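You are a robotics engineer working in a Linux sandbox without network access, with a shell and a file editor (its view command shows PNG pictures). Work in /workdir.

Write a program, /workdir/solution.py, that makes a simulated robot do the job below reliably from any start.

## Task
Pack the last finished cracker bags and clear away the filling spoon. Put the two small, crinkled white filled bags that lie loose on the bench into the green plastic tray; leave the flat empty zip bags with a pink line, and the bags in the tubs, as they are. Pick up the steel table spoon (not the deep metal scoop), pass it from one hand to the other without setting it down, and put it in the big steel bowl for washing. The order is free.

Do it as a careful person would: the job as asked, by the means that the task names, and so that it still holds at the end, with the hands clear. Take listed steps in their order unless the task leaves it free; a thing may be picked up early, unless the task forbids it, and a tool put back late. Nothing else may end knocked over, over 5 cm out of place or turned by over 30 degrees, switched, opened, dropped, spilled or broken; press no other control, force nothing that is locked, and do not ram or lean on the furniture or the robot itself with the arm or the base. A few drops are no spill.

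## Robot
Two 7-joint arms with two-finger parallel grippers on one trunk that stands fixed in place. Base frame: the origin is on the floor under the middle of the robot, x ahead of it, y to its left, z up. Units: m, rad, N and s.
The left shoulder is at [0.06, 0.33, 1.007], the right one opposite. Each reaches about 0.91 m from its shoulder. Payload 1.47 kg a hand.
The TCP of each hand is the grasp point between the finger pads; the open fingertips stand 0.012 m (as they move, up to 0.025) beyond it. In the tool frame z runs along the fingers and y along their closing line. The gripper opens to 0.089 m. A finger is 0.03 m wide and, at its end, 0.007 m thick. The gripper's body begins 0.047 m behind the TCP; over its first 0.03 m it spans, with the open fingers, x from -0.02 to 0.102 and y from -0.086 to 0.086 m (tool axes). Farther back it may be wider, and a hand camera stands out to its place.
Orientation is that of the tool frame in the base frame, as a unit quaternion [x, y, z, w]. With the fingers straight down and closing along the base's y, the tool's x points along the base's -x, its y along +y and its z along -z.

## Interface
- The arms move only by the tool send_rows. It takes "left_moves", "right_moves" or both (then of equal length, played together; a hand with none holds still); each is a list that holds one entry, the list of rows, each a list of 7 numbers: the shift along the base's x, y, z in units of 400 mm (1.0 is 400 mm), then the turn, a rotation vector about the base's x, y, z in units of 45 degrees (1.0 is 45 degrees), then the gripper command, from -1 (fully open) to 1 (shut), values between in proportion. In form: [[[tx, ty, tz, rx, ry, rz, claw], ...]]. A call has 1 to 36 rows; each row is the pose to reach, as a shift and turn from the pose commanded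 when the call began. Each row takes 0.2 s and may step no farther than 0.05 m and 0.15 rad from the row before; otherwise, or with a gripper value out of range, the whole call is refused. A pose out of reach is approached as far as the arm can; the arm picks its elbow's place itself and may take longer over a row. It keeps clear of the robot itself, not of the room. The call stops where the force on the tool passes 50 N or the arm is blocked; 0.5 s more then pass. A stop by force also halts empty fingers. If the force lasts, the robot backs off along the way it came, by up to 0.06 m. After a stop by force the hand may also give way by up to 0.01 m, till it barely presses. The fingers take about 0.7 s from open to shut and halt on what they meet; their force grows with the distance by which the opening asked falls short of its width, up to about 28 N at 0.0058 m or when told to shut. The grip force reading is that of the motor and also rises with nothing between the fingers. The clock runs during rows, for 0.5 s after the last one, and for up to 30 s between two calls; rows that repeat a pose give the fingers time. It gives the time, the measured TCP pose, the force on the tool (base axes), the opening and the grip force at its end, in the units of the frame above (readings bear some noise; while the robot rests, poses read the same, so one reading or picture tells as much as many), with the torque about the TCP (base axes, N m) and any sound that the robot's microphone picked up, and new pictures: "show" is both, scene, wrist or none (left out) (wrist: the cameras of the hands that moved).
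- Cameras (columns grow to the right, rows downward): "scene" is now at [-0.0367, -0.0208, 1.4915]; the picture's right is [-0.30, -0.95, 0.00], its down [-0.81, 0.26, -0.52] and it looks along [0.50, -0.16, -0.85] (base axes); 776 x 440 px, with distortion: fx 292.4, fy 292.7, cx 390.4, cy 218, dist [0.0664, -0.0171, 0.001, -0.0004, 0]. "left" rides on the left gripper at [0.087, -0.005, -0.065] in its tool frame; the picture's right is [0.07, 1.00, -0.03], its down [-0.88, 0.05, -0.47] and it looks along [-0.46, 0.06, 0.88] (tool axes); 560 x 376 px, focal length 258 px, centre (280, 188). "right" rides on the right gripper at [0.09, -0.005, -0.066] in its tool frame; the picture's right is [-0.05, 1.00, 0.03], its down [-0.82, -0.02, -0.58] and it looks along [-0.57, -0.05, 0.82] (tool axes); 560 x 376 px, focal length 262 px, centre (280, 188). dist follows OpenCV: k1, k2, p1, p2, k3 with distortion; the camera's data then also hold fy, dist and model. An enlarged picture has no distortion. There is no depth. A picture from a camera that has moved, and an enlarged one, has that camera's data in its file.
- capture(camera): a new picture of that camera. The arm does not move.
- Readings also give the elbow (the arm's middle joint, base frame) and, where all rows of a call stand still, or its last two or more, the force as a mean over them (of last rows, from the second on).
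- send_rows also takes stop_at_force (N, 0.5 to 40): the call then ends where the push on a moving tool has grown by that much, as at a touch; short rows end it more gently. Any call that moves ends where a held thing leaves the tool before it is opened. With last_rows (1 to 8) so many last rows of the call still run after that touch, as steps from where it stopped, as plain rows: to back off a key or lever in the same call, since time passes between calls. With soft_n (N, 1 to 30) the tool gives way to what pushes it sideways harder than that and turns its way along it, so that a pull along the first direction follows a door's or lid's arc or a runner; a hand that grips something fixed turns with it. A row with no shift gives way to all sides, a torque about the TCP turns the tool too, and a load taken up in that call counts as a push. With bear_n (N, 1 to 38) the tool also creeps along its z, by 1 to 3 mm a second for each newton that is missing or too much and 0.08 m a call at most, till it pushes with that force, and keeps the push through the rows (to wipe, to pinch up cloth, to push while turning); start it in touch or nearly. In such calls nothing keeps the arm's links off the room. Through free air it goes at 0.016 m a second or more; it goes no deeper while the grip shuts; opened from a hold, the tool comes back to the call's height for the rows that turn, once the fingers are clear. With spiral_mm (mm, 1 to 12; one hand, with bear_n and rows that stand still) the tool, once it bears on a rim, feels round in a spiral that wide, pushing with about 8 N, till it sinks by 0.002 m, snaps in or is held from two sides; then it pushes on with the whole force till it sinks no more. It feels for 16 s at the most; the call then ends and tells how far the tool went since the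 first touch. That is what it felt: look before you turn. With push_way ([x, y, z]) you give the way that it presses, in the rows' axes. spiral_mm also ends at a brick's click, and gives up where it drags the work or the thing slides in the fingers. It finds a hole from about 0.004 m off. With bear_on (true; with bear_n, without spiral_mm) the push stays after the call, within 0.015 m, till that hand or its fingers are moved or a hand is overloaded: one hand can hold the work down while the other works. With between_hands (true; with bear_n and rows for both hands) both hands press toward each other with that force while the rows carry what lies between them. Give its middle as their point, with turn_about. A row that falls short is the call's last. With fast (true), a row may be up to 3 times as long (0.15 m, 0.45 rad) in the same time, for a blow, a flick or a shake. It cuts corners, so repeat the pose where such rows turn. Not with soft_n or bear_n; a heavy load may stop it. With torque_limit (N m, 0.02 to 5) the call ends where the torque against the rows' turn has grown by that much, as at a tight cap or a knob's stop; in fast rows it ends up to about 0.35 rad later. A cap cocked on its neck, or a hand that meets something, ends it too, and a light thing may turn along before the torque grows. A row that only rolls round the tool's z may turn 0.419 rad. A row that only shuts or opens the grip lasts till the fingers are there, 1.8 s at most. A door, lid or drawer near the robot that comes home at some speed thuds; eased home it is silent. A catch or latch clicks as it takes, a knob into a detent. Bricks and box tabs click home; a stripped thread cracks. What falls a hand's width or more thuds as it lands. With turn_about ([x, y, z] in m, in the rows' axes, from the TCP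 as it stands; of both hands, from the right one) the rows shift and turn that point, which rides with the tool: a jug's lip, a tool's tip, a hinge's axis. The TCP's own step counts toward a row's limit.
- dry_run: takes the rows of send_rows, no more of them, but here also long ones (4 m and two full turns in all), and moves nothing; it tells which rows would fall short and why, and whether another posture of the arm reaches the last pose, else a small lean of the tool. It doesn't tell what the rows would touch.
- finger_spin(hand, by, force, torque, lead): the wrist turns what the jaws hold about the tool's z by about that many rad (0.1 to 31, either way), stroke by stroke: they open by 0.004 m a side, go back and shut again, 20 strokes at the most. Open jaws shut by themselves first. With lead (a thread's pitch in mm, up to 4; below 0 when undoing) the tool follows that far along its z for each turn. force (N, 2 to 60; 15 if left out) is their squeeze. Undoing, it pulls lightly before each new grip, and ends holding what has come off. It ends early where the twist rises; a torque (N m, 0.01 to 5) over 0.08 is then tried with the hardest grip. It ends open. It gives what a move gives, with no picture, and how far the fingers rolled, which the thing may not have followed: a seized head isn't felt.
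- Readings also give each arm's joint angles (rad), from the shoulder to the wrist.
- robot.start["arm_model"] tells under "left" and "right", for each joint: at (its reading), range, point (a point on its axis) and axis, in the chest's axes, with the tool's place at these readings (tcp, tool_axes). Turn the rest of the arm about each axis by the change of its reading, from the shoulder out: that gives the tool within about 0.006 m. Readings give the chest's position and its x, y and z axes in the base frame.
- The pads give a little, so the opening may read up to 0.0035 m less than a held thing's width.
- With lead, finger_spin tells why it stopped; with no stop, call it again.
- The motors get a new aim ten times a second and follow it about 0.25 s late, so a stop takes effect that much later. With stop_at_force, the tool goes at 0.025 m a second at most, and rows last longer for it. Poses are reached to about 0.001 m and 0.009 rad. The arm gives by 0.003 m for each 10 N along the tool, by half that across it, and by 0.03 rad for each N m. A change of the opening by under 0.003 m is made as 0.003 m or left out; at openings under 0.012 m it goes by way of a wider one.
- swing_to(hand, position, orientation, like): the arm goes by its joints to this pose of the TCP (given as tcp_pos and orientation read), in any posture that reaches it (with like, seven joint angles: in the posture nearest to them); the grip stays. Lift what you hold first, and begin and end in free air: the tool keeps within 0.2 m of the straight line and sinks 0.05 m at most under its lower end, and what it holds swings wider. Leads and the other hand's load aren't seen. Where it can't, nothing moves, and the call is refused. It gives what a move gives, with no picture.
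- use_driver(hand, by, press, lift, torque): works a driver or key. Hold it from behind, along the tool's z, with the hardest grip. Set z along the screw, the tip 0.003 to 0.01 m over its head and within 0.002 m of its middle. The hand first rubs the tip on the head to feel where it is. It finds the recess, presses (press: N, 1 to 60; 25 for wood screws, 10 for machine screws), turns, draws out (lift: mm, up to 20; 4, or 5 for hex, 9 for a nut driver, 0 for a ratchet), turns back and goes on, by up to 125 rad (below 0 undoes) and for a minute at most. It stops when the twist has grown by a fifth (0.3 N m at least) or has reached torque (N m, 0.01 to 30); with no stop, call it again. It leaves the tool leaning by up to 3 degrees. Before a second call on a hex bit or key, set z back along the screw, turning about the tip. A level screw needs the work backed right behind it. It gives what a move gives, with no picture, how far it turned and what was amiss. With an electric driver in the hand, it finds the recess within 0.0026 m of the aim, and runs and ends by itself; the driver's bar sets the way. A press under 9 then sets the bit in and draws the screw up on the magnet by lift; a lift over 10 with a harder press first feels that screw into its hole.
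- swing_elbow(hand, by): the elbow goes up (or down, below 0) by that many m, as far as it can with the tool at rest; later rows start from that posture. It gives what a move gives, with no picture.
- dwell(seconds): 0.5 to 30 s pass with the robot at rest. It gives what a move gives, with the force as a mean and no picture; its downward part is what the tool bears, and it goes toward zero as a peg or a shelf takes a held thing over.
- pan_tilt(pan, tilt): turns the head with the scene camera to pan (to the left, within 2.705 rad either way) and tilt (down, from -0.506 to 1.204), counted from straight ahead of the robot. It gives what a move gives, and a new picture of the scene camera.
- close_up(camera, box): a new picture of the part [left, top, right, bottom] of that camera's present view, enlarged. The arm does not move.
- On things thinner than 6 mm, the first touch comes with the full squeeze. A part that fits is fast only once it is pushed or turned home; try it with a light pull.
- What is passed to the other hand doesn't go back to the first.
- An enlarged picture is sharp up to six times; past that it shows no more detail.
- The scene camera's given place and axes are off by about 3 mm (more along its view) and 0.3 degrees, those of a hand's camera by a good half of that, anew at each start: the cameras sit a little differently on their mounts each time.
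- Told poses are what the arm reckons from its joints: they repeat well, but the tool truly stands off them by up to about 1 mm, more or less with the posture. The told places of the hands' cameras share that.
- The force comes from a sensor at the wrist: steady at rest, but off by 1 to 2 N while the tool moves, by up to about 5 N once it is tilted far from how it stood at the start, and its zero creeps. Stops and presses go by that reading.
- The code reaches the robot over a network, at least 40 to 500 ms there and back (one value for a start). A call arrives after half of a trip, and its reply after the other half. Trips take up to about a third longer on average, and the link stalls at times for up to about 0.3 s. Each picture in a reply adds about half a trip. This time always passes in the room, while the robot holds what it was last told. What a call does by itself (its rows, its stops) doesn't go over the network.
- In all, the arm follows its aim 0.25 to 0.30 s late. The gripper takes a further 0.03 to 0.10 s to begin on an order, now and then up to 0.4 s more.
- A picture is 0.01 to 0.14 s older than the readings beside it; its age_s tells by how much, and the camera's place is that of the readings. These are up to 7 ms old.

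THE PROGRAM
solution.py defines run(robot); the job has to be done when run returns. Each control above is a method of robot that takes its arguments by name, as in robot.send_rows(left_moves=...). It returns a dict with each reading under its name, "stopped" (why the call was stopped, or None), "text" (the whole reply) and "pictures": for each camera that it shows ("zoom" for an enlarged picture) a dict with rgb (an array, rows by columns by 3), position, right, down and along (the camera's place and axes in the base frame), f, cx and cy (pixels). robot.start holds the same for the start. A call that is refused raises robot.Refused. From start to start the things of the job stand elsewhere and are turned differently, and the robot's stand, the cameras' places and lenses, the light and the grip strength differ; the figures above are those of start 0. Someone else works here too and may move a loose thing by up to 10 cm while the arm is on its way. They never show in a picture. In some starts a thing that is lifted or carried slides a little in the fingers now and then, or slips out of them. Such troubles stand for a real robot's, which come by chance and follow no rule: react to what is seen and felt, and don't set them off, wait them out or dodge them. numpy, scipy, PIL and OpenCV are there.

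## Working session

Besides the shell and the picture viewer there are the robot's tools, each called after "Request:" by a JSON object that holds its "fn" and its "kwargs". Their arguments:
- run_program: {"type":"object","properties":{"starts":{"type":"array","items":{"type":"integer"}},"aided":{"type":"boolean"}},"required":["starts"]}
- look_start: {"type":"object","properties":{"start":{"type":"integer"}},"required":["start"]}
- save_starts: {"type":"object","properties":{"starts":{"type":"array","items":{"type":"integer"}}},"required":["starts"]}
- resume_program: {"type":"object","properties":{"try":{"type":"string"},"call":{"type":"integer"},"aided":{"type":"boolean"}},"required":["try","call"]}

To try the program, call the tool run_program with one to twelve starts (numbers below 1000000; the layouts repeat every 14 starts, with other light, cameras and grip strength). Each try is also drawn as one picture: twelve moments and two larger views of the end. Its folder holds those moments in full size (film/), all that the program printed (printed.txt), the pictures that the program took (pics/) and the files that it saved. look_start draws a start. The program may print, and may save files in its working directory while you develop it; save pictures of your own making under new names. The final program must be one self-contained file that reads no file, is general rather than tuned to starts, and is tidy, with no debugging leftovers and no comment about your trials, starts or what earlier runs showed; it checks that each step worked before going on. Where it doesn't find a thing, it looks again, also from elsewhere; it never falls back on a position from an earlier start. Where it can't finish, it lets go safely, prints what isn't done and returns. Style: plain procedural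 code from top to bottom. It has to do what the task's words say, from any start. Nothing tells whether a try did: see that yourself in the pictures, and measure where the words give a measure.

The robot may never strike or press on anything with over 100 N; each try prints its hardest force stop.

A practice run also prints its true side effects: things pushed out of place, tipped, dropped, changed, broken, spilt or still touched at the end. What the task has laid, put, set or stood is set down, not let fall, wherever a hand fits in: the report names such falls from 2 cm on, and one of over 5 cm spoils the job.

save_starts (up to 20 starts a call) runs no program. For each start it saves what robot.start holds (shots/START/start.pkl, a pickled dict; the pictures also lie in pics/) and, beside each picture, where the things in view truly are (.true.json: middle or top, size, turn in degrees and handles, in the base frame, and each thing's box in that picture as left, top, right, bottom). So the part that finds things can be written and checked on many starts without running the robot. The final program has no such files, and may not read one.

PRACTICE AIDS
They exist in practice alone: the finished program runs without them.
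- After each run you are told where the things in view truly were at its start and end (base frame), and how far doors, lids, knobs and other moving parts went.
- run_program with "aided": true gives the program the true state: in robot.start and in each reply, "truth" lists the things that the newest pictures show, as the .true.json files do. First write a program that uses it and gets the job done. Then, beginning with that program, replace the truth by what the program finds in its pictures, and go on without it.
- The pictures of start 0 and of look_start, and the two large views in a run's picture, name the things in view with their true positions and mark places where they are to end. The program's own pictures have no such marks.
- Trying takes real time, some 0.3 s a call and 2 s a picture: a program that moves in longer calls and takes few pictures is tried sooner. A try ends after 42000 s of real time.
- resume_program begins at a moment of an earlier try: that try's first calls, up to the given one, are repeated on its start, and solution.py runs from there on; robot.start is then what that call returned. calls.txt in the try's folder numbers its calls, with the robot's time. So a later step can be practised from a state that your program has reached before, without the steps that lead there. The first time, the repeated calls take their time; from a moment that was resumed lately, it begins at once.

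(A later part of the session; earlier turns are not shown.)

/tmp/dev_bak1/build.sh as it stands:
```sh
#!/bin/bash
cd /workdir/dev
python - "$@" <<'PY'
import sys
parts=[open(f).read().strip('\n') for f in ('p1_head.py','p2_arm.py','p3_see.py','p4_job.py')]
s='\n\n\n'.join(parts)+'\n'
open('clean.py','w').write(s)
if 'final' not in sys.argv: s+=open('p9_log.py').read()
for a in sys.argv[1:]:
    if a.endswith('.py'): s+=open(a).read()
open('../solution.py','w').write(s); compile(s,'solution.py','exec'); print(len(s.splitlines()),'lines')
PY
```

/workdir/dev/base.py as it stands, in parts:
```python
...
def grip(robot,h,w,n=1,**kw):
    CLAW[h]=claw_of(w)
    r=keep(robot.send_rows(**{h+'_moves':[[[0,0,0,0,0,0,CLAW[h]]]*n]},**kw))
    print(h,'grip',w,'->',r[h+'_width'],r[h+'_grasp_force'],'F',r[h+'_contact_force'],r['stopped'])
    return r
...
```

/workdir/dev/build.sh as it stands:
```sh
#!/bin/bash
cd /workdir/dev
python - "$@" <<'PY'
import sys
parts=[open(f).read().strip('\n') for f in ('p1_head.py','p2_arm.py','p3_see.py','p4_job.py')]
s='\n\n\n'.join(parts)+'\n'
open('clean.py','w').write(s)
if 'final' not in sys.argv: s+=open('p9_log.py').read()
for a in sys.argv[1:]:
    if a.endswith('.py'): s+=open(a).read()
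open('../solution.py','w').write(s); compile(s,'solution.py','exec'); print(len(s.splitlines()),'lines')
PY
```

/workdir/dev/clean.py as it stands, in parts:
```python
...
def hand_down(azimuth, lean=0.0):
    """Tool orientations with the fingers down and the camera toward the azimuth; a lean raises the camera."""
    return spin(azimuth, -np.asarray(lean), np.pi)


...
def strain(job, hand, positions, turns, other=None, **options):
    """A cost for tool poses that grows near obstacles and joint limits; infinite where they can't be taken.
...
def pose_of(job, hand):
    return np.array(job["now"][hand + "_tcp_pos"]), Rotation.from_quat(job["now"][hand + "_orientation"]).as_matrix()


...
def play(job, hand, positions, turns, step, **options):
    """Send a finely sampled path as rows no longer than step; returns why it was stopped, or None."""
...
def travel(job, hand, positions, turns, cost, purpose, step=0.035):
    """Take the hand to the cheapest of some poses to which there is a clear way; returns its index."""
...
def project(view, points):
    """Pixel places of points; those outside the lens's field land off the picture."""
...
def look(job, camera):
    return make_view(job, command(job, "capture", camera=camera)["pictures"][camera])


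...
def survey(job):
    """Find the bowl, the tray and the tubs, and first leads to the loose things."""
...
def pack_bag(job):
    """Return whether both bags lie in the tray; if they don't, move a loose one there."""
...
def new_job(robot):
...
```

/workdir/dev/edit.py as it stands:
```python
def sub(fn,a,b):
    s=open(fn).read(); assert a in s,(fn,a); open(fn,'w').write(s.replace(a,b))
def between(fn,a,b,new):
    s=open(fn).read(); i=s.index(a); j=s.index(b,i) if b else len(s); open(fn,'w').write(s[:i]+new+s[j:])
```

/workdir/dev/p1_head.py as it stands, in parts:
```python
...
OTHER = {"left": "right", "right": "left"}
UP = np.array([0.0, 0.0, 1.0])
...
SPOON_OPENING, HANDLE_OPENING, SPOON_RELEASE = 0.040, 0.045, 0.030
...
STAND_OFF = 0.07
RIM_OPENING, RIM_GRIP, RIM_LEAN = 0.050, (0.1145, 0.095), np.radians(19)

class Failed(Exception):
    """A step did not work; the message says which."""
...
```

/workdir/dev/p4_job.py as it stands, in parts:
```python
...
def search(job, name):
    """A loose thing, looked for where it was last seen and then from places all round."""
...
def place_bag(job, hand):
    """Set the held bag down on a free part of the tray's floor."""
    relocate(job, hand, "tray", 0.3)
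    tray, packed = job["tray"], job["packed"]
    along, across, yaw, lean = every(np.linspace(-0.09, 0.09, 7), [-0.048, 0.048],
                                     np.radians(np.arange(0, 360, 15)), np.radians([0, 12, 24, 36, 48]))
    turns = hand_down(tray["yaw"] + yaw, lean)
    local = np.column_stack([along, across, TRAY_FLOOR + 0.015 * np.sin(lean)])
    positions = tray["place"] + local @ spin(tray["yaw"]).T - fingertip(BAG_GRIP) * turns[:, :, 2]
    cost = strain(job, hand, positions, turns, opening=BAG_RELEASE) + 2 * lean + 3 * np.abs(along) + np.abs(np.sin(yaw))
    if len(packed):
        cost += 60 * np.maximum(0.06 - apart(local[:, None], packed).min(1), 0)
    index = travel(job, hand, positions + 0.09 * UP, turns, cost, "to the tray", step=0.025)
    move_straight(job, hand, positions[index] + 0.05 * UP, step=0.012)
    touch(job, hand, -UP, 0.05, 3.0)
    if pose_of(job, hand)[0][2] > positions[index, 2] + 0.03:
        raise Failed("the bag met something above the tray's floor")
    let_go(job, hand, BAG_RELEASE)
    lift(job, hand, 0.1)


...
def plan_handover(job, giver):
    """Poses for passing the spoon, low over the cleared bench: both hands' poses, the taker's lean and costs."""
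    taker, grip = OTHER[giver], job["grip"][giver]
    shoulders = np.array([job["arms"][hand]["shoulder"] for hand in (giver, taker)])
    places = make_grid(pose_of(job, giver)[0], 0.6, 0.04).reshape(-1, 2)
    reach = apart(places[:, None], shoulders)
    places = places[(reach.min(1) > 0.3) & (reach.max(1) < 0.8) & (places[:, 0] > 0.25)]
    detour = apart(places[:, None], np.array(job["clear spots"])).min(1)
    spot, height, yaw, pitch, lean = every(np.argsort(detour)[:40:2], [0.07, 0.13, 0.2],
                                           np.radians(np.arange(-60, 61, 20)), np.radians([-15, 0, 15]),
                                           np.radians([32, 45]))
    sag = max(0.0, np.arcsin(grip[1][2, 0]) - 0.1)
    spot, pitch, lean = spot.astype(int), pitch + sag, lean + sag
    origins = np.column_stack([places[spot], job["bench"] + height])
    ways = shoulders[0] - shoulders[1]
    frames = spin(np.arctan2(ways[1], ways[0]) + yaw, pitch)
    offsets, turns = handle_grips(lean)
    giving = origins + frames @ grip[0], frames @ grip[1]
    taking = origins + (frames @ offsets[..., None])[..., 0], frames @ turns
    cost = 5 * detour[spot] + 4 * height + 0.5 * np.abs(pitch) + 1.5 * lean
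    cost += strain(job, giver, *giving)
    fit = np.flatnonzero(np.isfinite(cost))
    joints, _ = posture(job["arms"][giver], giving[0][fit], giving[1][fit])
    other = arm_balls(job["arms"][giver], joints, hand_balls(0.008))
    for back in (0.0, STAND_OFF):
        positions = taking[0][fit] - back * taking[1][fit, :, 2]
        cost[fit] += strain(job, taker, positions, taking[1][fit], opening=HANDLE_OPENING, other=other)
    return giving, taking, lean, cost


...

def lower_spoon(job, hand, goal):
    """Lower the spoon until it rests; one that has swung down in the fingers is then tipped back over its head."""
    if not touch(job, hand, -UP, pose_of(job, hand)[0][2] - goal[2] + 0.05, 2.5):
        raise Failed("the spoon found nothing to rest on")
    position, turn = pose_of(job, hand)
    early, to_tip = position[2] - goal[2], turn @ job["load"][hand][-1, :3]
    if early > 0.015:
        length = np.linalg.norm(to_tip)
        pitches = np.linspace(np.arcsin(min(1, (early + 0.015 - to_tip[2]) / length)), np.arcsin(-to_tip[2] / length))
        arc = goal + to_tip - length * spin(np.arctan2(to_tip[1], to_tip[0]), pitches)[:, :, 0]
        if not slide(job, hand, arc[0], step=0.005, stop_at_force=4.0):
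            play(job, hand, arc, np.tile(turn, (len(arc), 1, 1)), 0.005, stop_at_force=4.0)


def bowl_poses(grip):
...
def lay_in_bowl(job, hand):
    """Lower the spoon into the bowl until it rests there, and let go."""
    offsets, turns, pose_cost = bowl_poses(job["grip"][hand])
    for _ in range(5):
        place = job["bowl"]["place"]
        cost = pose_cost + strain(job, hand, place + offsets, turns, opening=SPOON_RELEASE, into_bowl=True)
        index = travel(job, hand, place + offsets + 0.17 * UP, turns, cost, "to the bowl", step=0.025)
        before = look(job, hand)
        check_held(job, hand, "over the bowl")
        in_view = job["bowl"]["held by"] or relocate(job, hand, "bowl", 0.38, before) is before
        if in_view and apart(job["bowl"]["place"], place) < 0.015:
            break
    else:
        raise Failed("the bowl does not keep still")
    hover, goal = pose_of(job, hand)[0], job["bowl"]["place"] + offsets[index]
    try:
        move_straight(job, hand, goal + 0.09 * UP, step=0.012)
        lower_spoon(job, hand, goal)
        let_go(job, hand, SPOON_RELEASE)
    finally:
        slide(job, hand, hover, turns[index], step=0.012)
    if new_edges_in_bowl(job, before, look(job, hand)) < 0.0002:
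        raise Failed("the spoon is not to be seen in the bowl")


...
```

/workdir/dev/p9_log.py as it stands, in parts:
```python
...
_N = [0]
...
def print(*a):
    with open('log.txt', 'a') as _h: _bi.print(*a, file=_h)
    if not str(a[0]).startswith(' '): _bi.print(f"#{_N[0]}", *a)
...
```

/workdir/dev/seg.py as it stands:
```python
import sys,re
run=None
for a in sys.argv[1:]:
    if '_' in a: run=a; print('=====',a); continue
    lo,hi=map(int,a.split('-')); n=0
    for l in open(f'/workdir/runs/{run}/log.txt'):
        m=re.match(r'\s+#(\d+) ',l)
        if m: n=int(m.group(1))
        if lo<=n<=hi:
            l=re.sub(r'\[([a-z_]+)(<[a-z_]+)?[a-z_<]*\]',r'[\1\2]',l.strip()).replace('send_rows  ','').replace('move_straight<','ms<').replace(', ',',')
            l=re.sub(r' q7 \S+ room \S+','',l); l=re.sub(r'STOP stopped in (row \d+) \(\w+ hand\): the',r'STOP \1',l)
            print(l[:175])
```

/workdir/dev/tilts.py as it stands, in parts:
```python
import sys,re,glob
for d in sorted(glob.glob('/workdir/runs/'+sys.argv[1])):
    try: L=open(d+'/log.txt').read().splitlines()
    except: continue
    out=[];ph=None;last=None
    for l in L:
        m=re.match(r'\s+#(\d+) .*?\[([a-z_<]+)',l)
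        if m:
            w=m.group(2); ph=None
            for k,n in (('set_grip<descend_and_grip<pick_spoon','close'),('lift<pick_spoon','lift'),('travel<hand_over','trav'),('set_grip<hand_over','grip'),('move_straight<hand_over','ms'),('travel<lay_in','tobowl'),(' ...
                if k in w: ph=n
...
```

View /workdir/runs/012_start25/wad.png

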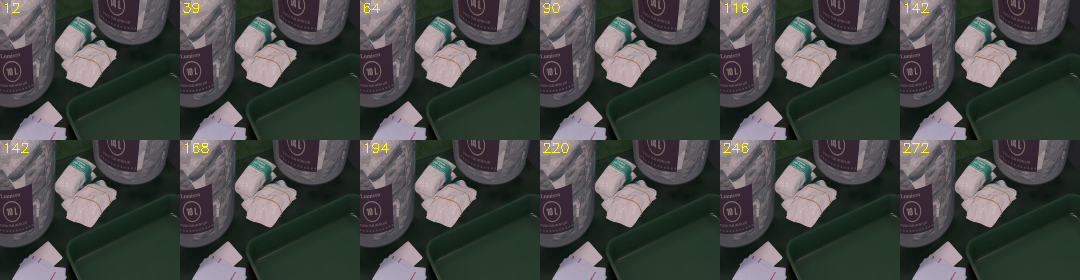

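```bash
cd /workdir/dev && cat > x_wad.py <<'E'

def run(robot):
    global command, park
    job = new_job(robot)
    survey(job)
    target = np.array([0.788, 0.395, 0.75])
    travel(job, "right", np.array([[0.72, -0.2, 1.05]]), hand_down(np.radians([84.]), np.radians([70.])), [0.0], "x")
    park = lambda *a: None
    v = look(job, "right"); c, r = project(v, target[None])[0]
    pics, inner = [], command
    def command(job, name, **k):
        reply = inner(job, name, **k)
        if name != "capture" and len(pics) < 24:
            p = cv2.resize(robot.close_up(camera="right", box=[int(c - 60), int(max(r - 45, 0)), int(c + 60), int(max(r - 45, 0) + 94)])["pictures"]["zoom"]["rgb"], (180, 140), interpolation=cv2.INTER_AREA)
            cv2.putText(p, f"#{_N[0]}", (2, 12), 0, 0.45, (255, 255, 0)); pics.append(p)
        return reply
    pack_bag(job)
    pics += [pics[0] * 0] * (24 - len(pics))
    cv2.imwrite("wad.png", np.vstack([np.hstack(pics[i:i + 8]) for i in (0, 8, 16)])[..., ::-1])
E
./build.sh x_wad.py
```

```text
1415 lines
```

Request:
{"fn": "run_program", "kwargs": {"starts": [25], "aided": true}}

```text
start 25: the program ran to its end; ended at 97 s after 44 calls; force stops 0; side effects: bag wad was pushed out of place; picture: runs/013_start25/film.png
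truly, at the start (base frame, m): fresh cracker bag middle [0.446, 0.579, 0.74], turned -47.0 degrees; green tray top [0.705, 0.205, 0.734], turned -39.0 degrees; fresh cracker bag middle [0.488, 0.469, 0.74], turned -45.0 degrees; spoon middle [0.286, 0.53, 0.738], turned 45.0 degrees; mixing bowl top [0.542, 0.804, 0.734], turned -52.0 degrees; mixed cracker bag middle [0.657, 0.579, 0.927], turned 115.0 degrees; mixed cracker bag middle [0.624, 0.559, 0.883], turned -79.0 degrees; mixed cracker bag middle [0.667, 0.509, 0.91], turned 21.0 degrees; mixed cracker bag middle [0.627, 0.635, 0.895], turned -115.0 degrees; mixed cracker bag middle [0.677, 0.605, 0.918], turned -130.0 degrees; mixed cracker bag middle [0.703, 0.557, 0.916], turned -36.0 degrees; mixed cracker bag middle [0.679, 0.492, 0.87], turned 159.0 degrees; mixed cracker bag middle [0.689, 0.573, 0.878], turned -151.0 degrees; mixed cracker bag middle [0.628, 0.618, 0.83], turned -122.0 degrees; mixed cracker bag middle [0.672, 0.645, 0.87], turned -118.0 degrees; mixed cracker bag middle [0.724, 0.547, 0.895], turned -74.0 degrees
truly, at the end (base frame, m): fresh cracker bag middle [0.682, 0.165, 0.743]; green tray top [0.705, 0.205, 0.734], turned -39.0 degrees; fresh cracker bag middle [0.488, 0.469, 0.74], turned -45.0 degrees; spoon middle [0.286, 0.53, 0.738], turned 45.0 degrees; green tray middle [0.705, 0.205, 0.752], turned -39.0 degrees; banded zip bag bundle middle [0.784, 0.387, 0.762], turned -23.0 degrees; empty zip bag middle [0.564, 0.372, 0.73], its own corners [[0.531, 0.325, 0.731], [0.593, 0.323, 0.731], [0.596, 0.415, 0.731], [0.534, 0.417, 0.73]], 100% lying open; empty zip bag middle [0.568, 0.389, 0.732], its own corners [[0.545, 0.337, 0.731], [0.606, 0.347, 0.732],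 [0.591, 0.438, 0.732], [0.53, 0.427, 0.73]], 100% lying open; hanging edge of the table cloth middle [0.552, 0.22, 0.672], its own corners [[0.382, 0.357, 0.51], [0.732, 0.072, 0.684], [0.733, 0.073, 0.71], [0.371, 0.367, 0.71]], 37% lying open; empty zip bag middle [0.579, 0.404, 0.732], its own corners [[0.635, 0.392, 0.732], [0.612, 0.45, 0.733], [0.527, 0.417, 0.731], [0.549, 0.359, 0.733]], 100% lying open; white cracker bag middle [0.945, 0.298, 0.905], turned -63.0 degrees; small zip bag pack middle [0.827, 0.417, 0.74], turned -33.0 degrees; empty zip bag middle [0.584, 0.447, 0.733], its own corners [[0.619, 0.491, 0.733], [0.557, 0.496, 0.732], [0.55, 0.405, 0.733], [0.611, 0.4, 0.734]], 100% lying open; white cracker bag middle [0.93, 0.362, 0.796], turned -84.0 degrees; mixed cracker bag middle [0.748, 0.486, 0.914], turned 21.0 degrees; white cracker bag middle [0.984, 0.281, 0.795], turned -27.0 degrees
```

View /workdir/runs/013_start25/wad.png

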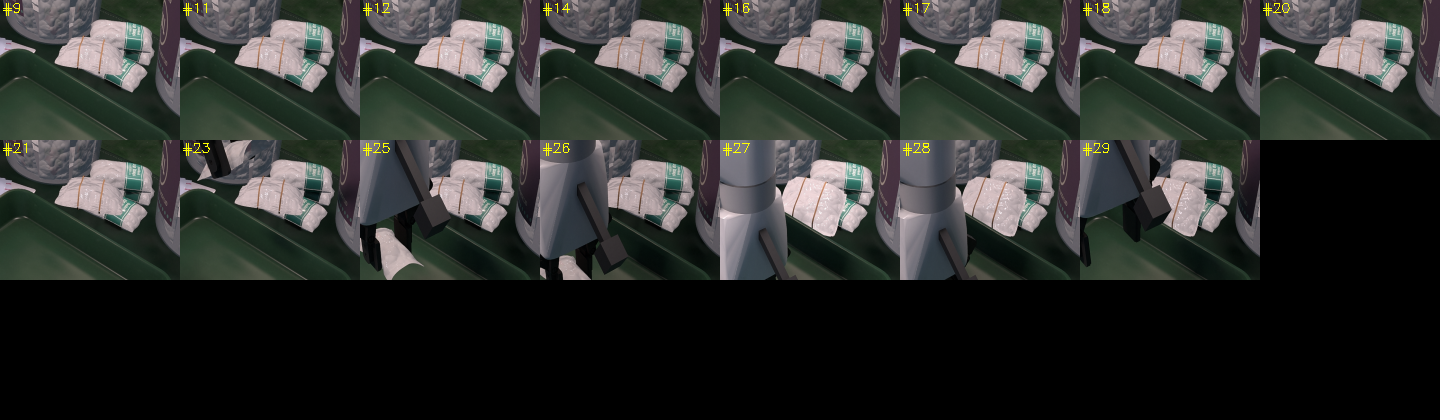

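```bash
cd /workdir/dev; python seg.py 013_start25 12-40 | grep "^#" | grep -v capture | cut -c1-100
```

```text
#12 t=60.9 [command<travel] L rows 18 p[0.4451,0.5803,0.8915] w0.084 g0.0 F[0.2,-0.3,-0.2] gap 0.041
#14 t=63.7 [command<travel] L rows 5 p[0.4448,0.577,0.8108] w0.084 g0.1 F[0.7,-0.2,0.3] gap 0.037
#16 t=65.9 [command<move_straight] L rows 3 p[0.4433,0.5765,0.7845] w0.084 g0.0 F[0.2,-0.2,-0.1] gap
#17 t=70.0 [command<touch] L rows 23 p[0.4439,0.5761,0.744] w0.084 g0.5 F[0.2,-0.3,0.8] gap 0.031 ST
#18 t=71.5 [command<move_straight] L rows 3 p[0.4448,0.5772,0.7567] w0.084 g0.1 F[0.3,0.1,-0.1] gap 
#20 t=73.6 [command<set_grip] L rows 2 p[0.4448,0.577,0.7563] w0.0405 g0.9 F[0.3,-0.2,-0.2] gap 0.02
#21 t=75.9 [command<move_straight] L rows 7 p[0.4446,0.5771,0.837] w0.0405 g0.9 F[0.5,-0.4,-0.3] gap
#23 t=81.4 [command<travel] L rows 16 p[0.7079,0.2291,0.9262] w0.0405 g0.4 F[0.2,-0.4,-0.4] gap 0.12
#25 t=85.6 [command<travel] L rows 6 p[0.6809,0.1683,0.8484] w0.0405 g0.6 F[0.9,-0.4,-0.5] gap 0.053
#26 t=88.1 [command<move_straight] L rows 4 p[0.6807,0.167,0.8076] w0.0405 g0.6 F[0.1,-0.1,-0.1] gap
#27 t=92.9 [command<touch] L rows 17 p[0.6807,0.1664,0.7579] w0.0405 g0.4 F[0.5,-0.2,0.2] gap 0.008 
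#28 t=94.4 [command<set_grip] L rows 2 p[0.6807,0.1664,0.7579] w0.0704 g0.1 F[0.4,-0.3,-0.2] gap 0.0
#29 t=97.1 [command<move_straight] L rows 9 p[0.6804,0.1669,0.8575] w0.0704 g0.1 F[0.1,-0.3,-0.6] ga
```

```bash
cd /workdir/dev && python - <<'E'
s=open('x_wad.py').read()
s+='''
_touch = touch
def touch(job, hand, way, distance, force):
    if distance == 0.05 and job["held"][hand]:
        for d in (0.02, 0.015, 0.007): _touch(job, hand, way, d, force)
        return True
    return _touch(job, hand, way, distance, force)
'''
open('x_wad2.py','w').write(s)
E
./build.sh x_wad2.py
```

```text
1422 lines
```

Request:
{"fn": "run_program", "kwargs": {"starts": [25], "aided": true}}

```text
start 25: the program ran to its end; ended at 99 s after 48 calls; force stops 0; side effects: none; picture: runs/014_start25/film.png
truly, at the start (base frame, m): fresh cracker bag middle [0.446, 0.579, 0.74], turned -47.0 degrees; green tray top [0.705, 0.205, 0.734], turned -39.0 degrees; fresh cracker bag middle [0.488, 0.469, 0.74], turned -45.0 degrees; spoon middle [0.286, 0.53, 0.738], turned 45.0 degrees; mixing bowl top [0.542, 0.804, 0.734], turned -52.0 degrees; mixed cracker bag middle [0.657, 0.579, 0.927], turned 115.0 degrees; mixed cracker bag middle [0.624, 0.559, 0.883], turned -79.0 degrees; mixed cracker bag middle [0.667, 0.509, 0.91], turned 21.0 degrees; mixed cracker bag middle [0.627, 0.635, 0.895], turned -115.0 degrees; mixed cracker bag middle [0.677, 0.605, 0.918], turned -130.0 degrees; mixed cracker bag middle [0.703, 0.557, 0.916], turned -36.0 degrees; mixed cracker bag middle [0.679, 0.492, 0.87], turned 159.0 degrees; mixed cracker bag middle [0.689, 0.573, 0.878], turned -151.0 degrees; mixed cracker bag middle [0.628, 0.618, 0.83], turned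 -122.0 degrees; mixed cracker bag middle [0.672, 0.645, 0.87], turned -118.0 degrees; mixed cracker bag middle [0.724, 0.547, 0.895], turned -74.0 degrees
truly, at the end (base frame, m): fresh cracker bag middle [0.446, 0.579, 0.74], turned -47.0 degrees; green tray top [0.705, 0.205, 0.734], turned -39.0 degrees; fresh cracker bag middle [0.68, 0.17, 0.742]; spoon middle [0.286, 0.53, 0.738], turned 45.0 degrees; green tray middle [0.705, 0.205, 0.752], turned -39.0 degrees; banded zip bag bundle middle [0.786, 0.392, 0.776], turned -11.0 degrees; empty zip bag middle [0.564, 0.372, 0.73], its own corners [[0.531, 0.325, 0.731], [0.593, 0.323, 0.731], [0.596, 0.415, 0.731], [0.534, 0.417, 0.73]], 100% lying open; empty zip bag middle [0.568, 0.389, 0.732], its own corners [[0.545, 0.337, 0.731], [0.606, 0.347, 0.732], [0.591, 0.438, 0.732], [0.53, 0.427, 0.73]], 100% lying open; hanging edge of the table cloth middle [0.552, 0.22, 0.672], its own corners [[0.382, 0.357, 0.51], [0.732, 0.072, 0.684], [0.733, 0.073, 0.71], [0.371, 0.367, 0.71]], 37% lying open; empty zip bag middle [0.579, 0.404, 0.732], its own corners [[0.635, 0.392, 0.732], [0.612, 0.45, 0.733], [0.527, 0.417, 0.731], [0.549, 0.359, 0.733]], 100% lying open; white cracker bag middle [0.945, 0.298, 0.905], turned -63.0 degrees; empty zip bag middle [0.594, 0.432, 0.732], its own corners [[0.557, 0.389, 0.731], [0.618, 0.38, 0.73], [0.631, 0.471, 0.732], [0.57, 0.48, 0.732]], 100% lying open; small zip bag pack middle [0.827, 0.417, 0.74], turned -33.0 degrees; empty zip bag middle [0.596, 0.448, 0.731], its own corners [[0.564, 0.402, 0.73], [0.626, 0.4, 0.73], [0.628, 0.492, 0.732], [0.566, 0.494, 0.732]], 100% lying open; empty zip bag middle [0.584, 0.447, 0.733], its own corners [[0.619, 0.491,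 0.733], [0.557, 0.496, 0.732], [0.55, 0.405, 0.733], [0.611, 0.4, 0.734]], 100% lying open; mixed cracker bag middle [0.679, 0.492, 0.87], turned 159.0 degrees
```

View /workdir/runs/014_start25/wad.png

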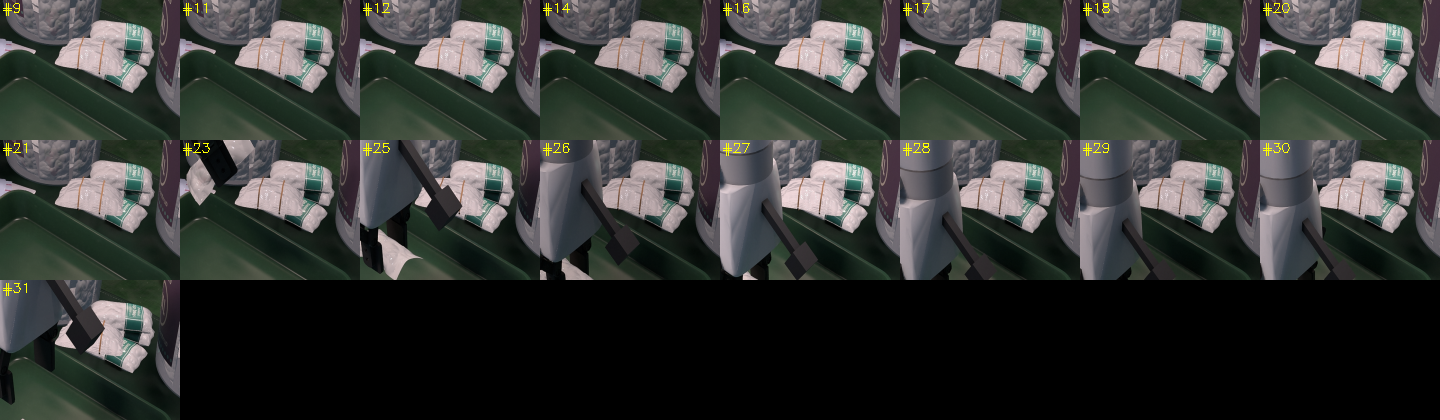

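```bash
cd /workdir/dev; python seg.py 014_start25 25-40 | grep -v capture | cut -c1-100
```

```text
===== 014_start25
#25 t=86.2 [command<travel] L rows 12 p[0.6764,0.1686,0.8489] w0.0405 g0.3 F[0.0,0.0,0.2] gap 0.059
TRUTH fresh cracker bag [0.676,0.169,0.835] yaw None tilt None
#26 t=87.9 [command<move_straight] L rows 4 p[0.6775,0.1689,0.8072] w0.0405 g0.3 F[0.3,0.0,0.3] gap 
TRUTH fresh cracker bag [0.677,0.169,0.793] yaw None tilt None
#27 t=90.3 [command<touch] L rows 7 p[0.6774,0.1685,0.7873] w0.0405 g0.0 F[0.2,-0.1,-0.2] gap 0.028
TRUTH fresh cracker bag [0.676,0.169,0.773] yaw None tilt None
#28 t=92.4 [command<touch] L rows 6 p[0.6776,0.1685,0.7725] w0.0405 g0.7 F[0.5,0.0,-0.1] gap 0.019
TRUTH fresh cracker bag [0.677,0.169,0.758] yaw None tilt None
#29 t=94.0 [command<touch] L rows 3 p[0.677,0.1687,0.7648] w0.0405 g0.8 F[0.1,0.1,-0.2] gap 0.015
TRUTH fresh cracker bag [0.676,0.169,0.751] yaw None tilt None
#30 t=95.8 [command<set_grip] L rows 2 p[0.677,0.1686,0.7652] w0.0704 g0.1 F[0.2,0.0,-0.1] gap 0.006
TRUTH fresh cracker bag [0.679,0.169,0.742] yaw None tilt None
#31 t=98.5 [command<move_straight] L rows 9 p[0.6769,0.1688,0.8657] w0.0704 g0.1 F[0.2,-0.4,-0.4] ga
TRUTH fresh cracker bag [0.68,0.17,0.742] yaw None tilt None
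```

```bash
cd /workdir/dev && python - <<'E'
from edit import *
J='p4_job.py'
sub(J,'''"""Set the held bag down on a free part of the tray's floor."""''','''"""Set the held bag down on a free part of the tray's floor, without the fingers jogging the tray."""''')
sub(J,'TRAY_FLOOR + 0.015 * np.sin(lean)','TRAY_FLOOR + 0.004 + 0.015 * np.sin(lean)')
sub(J,'sag = max(0.0, np.arcsin(grip[1][2, 0]) - 0.1)','sag = max(0.0, np.arcsin(grip[1][2, 0]))')
sub(J,'''        cost = pose_cost + strain(job, hand, place + offsets, turns, opening=SPOON_RELEASE, into_bowl=True)
''','''        cost = pose_cost + sum(strain(job, hand, place + offsets + rise * UP, turns, opening=SPOON_RELEASE,
                                      into_bowl=True) for rise in (0.0, 0.06, 0.12))
        if job["bowl"]["held by"]:
            to_holder = pose_of(job, OTHER[hand])[0] - place
            cost += 100 * np.abs(offsets[:, :2] @ to_holder[:2])
''')
sub(J,'''            play(job, hand, arc, np.tile(turn, (len(arc), 1, 1)), 0.005, stop_at_force=4.0)
''','''            play(job, hand, arc, np.tile(turn, (len(arc), 1, 1)), 0.005, stop_at_force=4.0)
    return pose_of(job, hand)[0][2] < goal[2] + 0.035
''')
sub(J,'''    """Lower the spoon until it rests; one that has swung down in the fingers is then tipped back over its head."""
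''','''    """Lower the spoon until it rests; returns whether it got low enough to be let go.

    A spoon that has swung down in the fingers touches early; it is then tipped back about its head.
    """
''')
sub(J,'''        lower_spoon(job, hand, goal)
        let_go''','''        if not lower_spoon(job, hand, goal):
            raise Failed("the spoon met something above the bowl's floor")
        let_go''')
sub('p1_head.py','(0.1145, 0.095), np.radians(19)','(0.112, 0.096), np.radians(26)')
E
export OMP_NUM_THREADS=1 OPENBLAS_NUM_THREADS=1; ./build.sh && (python mock.py 10 24 0 > /tmp/a.txt 2>&1 & (python mock.py 11 25; SAG=30 python mock.py 11) > /tmp/b.txt 2>&1; wait); cat /tmp/a.txt /tmp/b.txt | grep -v "  bag" | cut -c1-170
```

```text
1405 lines
start 10
  handover left n 833 cost 3.22 at [0.381, 0.403, 0.886] h 0.157 lean 32 giver z [0.0, 0.0, -1.0] taker z [-0.18, 0.5, -0.85] 0.4s
  trip to [0.345, 0.31, 0.829] tcp [[0.273, 1.023, 0.925], [0.273, 1.023, 0.925], [0.149, 0.722, 0.925], [0.345, 0.422, 0.925], [0.345, 0.422, 0.925]] turn 120 q [-1.07, 
  bowl right tool z [0.13, 0.11, -0.98] spoon centre h 0.063 ends [-0.074, -0.062, 0.089] [0.05, 0.042, 0.033] gap [0.02]
  rows 894 min gap -0.022 ['keep_trying', 'clear_spoon', 'hand_over', 'let_go', 'set_grip', 'set_grip'] 6.6s
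start 24
  handover left n 833 cost 3.22 at [0.381, 0.403, 0.886] h 0.157 lean 32 giver z [0.0, 0.0, -1.0] taker z [-0.18, 0.5, -0.85] 0.4s
  trip to [0.345, 0.31, 0.829] tcp [[0.273, 1.023, 0.925], [0.273, 1.023, 0.925], [0.149, 0.722, 0.925], [0.345, 0.422, 0.925], [0.345, 0.422, 0.925]] turn 120 q [-1.07, 
  bowl right tool z [0.13, 0.11, -0.98] spoon centre h 0.063 ends [-0.074, -0.062, 0.089] [0.05, 0.042, 0.033] gap [0.02]
  rows 892 min gap -0.022 ['keep_trying', 'clear_spoon', 'hand_over', 'let_go', 'set_grip', 'set_grip'] 6.3s
start 0
  handover right n 718 cost 1.53 at [0.436, -0.194, 0.817] h 0.094 lean 32 giver z [-0.0, 0.26, -0.97] taker z [0.0, -0.29, -0.96] 0.6s
  bowl left tool z [-0.03, -0.17, -0.98] spoon centre h 0.063 ends [0.017, 0.096, 0.089] [-0.011, -0.065, 0.033] gap [0.02]
  rows 583 min gap -0.022 ['keep_trying', 'clear_spoon', 'hand_over', 'let_go', 'set_grip', 'set_grip'] 5.7s
start 11
  handover left n 1771 cost 2.04 at [0.409, 0.383, 0.827] h 0.097 lean 32 giver z [0.0, 0.0, -1.0] taker z [-0.18, 0.5, -0.85] 0.7s
  trip to [0.345, 0.309, 0.83] tcp [[0.355, 0.898, 0.926], [0.355, 0.898, 0.926], [0.28, 0.659, 0.926], [0.346, 0.421, 0.926], [0.346, 0.421, 0.926]] turn 90 q [-0.83, -0
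  bowl right tool z [0.13, 0.11, -0.98] spoon centre h 0.063 ends [-0.074, -0.062, 0.089] [0.05, 0.042, 0.033] gap [0.02]
  rows 836 min gap -0.022 ['keep_trying', 'clear_spoon', 'hand_over', 'let_go', 'set_grip', 'set_grip'] 7.4s
start 25
  handover left n 1772 cost 2.06 at [0.409, 0.383, 0.827] h 0.097 lean 32 giver z [0.0, 0.0, -1.0] taker z [-0.18, 0.5, -0.85] 0.7s
  trip to [0.345, 0.31, 0.83] tcp [[0.355, 0.898, 0.926], [0.355, 0.898, 0.926], [0.28, 0.66, 0.926], [0.346, 0.422, 0.926], [0.346, 0.422, 0.926]] turn 90 q [-0.89, -0.3
  bowl right tool z [0.13, 0.11, -0.98] spoon centre h 0.063 ends [-0.074, -0.062, 0.089] [0.05, 0.042, 0.033] gap [0.02]
  rows 827 min gap -0.022 ['keep_trying', 'clear_spoon', 'hand_over', 'let_go', 'set_grip', 'set_grip'] 7.2s
start 11
  handover left n 1794 cost 3.11 at [0.409, 0.383, 0.83] h 0.1 lean 62 giver z [-0.09, 0.24, -0.97] taker z [-0.25, 0.69, -0.68] 0.7s
  trip to [0.345, 0.309, 0.83] tcp [[0.355, 0.898, 0.926], [0.355, 0.898, 0.926], [0.28, 0.659, 0.926], [0.346, 0.421, 0.926], [0.346, 0.421, 0.926]] turn 90 q [-0.83, -0
  bowl right tool z [0.24, 0.2, -0.95] spoon centre h 0.073 ends [-0.068, -0.057, 0.128] [0.032, 0.027, 0.015] gap [0.029]
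  rows 840 min gap -0.022 ['keep_trying', 'clear_spoon', 'hand_over', 'let_go', 'set_grip', 'set_grip'] 7.8s
```

```bash
cd /workdir/dev && python - <<'E'
from edit import *
J='p4_job.py'
sub(J,'''    return pose_of(job, hand)[0][2] < goal[2] + 0.035
''','''    if pose_of(job, hand)[0][2] > goal[2] + 0.035:
        raise Failed("the spoon met something too high up to be let go")
''')
sub(J,'''    """Lower the spoon until it rests; returns whether it got low enough to be let go.

    A spoon that has swung down in the fingers touches early; it is then tipped back about its head.
    """
''','''    """Lower the spoon until it rests; one that has swung down in the fingers is then tipped back about its head."""
''')
sub(J,'''        if not lower_spoon(job, hand, goal):
            raise Failed("the spoon met something above the bowl's floor")
''','''        lower_spoon(job, hand, goal)
''')
open('stat.py','w').write('''import sys,re,glob
for d in sorted(glob.glob('/workdir/runs/'+sys.argv[1])):
    s=open(d+'/log.txt').read()
    g=lambda p:' '.join(re.findall(p,s))
    fall=''
    m=re.search(r'TRUTH spoon \\[[^\\]]*, ([\\d.]+)\\] yaw \\S+ tilt (\\d+)(?:(?!TRUTH spoon).)*?set_grip<let_go<lay_in_bowl(?:.*?TRUTH spoon \\[[^\\]]*, ([\\d.]+)\\])?',s,re.S)
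    if m: fall=f"fall {float(m.group(1))-float(m.group(3) or m.group(1)):.3f}/{m.group(2)}"
    F=max((sum(float(x)**2 for x in f.split(','))**.5 for f in re.findall(r' F\\[([^\\]]*)\\]',s)),default=0)
    print(d.split('/')[-1],'| white',g(r'white_in_fingers \\S+ (\\S+)').replace('1.0','1'),'| fit',' '.join(a+'/'+b for a,b in re.findall(r"fit_spoon_in_fingers \\S+ \\((\\S+), 'sag', (\\S+),",s)),'| n',g(r'count_packed \\S+ \\(\\d, (\\d+)'),'| edges',g(r'new_edges_in_bowl \\S+ (\\S+)'),fall,'| F %.0f'%F,g(r'TRUTH steel mixing bowl .* tilt (\\d+)'))
''')
E
mv stat.py stats.py; ./build.sh; python stats.py '011*'
```

```text
1402 lines
011_start14 | white 1 1 1 1 | fit 0.82/-6 0.61/0 | n 334 675 | edges 0.00082 fall 0.007/27 | F 1 
011_start15 | white 1 1 1 1 | fit 0.73/-6 0.52/3 | n 313 649 | edges 0.00123 fall 0.000/21 | F 2 
011_start16 | white 1 1 1 1 | fit 0.85/3 0.59/30 0.59/27 0.74/3 0.72/3 | n 333 665 | edges 0.00056 fall 0.013/23 | F 4 
011_start17 | white 1 1 1 1 | fit 0.81/-3 0.58/0 | n 370 693 | edges 0.00063 fall 0.015/28 | F 2 
011_start18 | white 1 1 1 1 | fit 0.77/-3 0.8/-3 | n 329 667 | edges 0.00089 fall 0.002/16 | F 2 
011_start19 | white 1 1 1 1 | fit 0.88/-3 0.59/3 | n 340 677 | edges 0.00097 fall 0.004/95 | F 2 
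011_start20 | white 1 1 1 1 | fit 0.96/0 0.68/3 | n 317 650 | edges 0.00131 fall 0.001/15 | F 1 
011_start21 | white 1 1 1 1 | fit 0.8/3 0.72/3 | n 329 655 | edges 0.00157 fall 0.004/12 | F 2 
011_start22 | white 1 1 1 1 | fit 0.67/3 0.68/6 | n 323 638 | edges 0.00084 fall 0.010/20 | F 4 
011_start23 | white 1 0.81 1 1 | fit 0.76/-3 0.61/-3 | n 325 664 | edges 0.00084 fall 0.018/25 | F 2 
011_start24 | white 1 1 1 1 | fit 0.71/3 0.63/6 | n 314 634 | edges 0.0015 fall 0.044/13 | F 4 1 11 11 17 11 11 12 13 20 12 13
011_start25 | white 1 1 1 1 | fit 0.77/6 0.81/3 | n 302 622 | edges 0.00161 fall 0.136/8 | F 4 1 10 10 13 10 10 10 10 10 15 20 15 14
```

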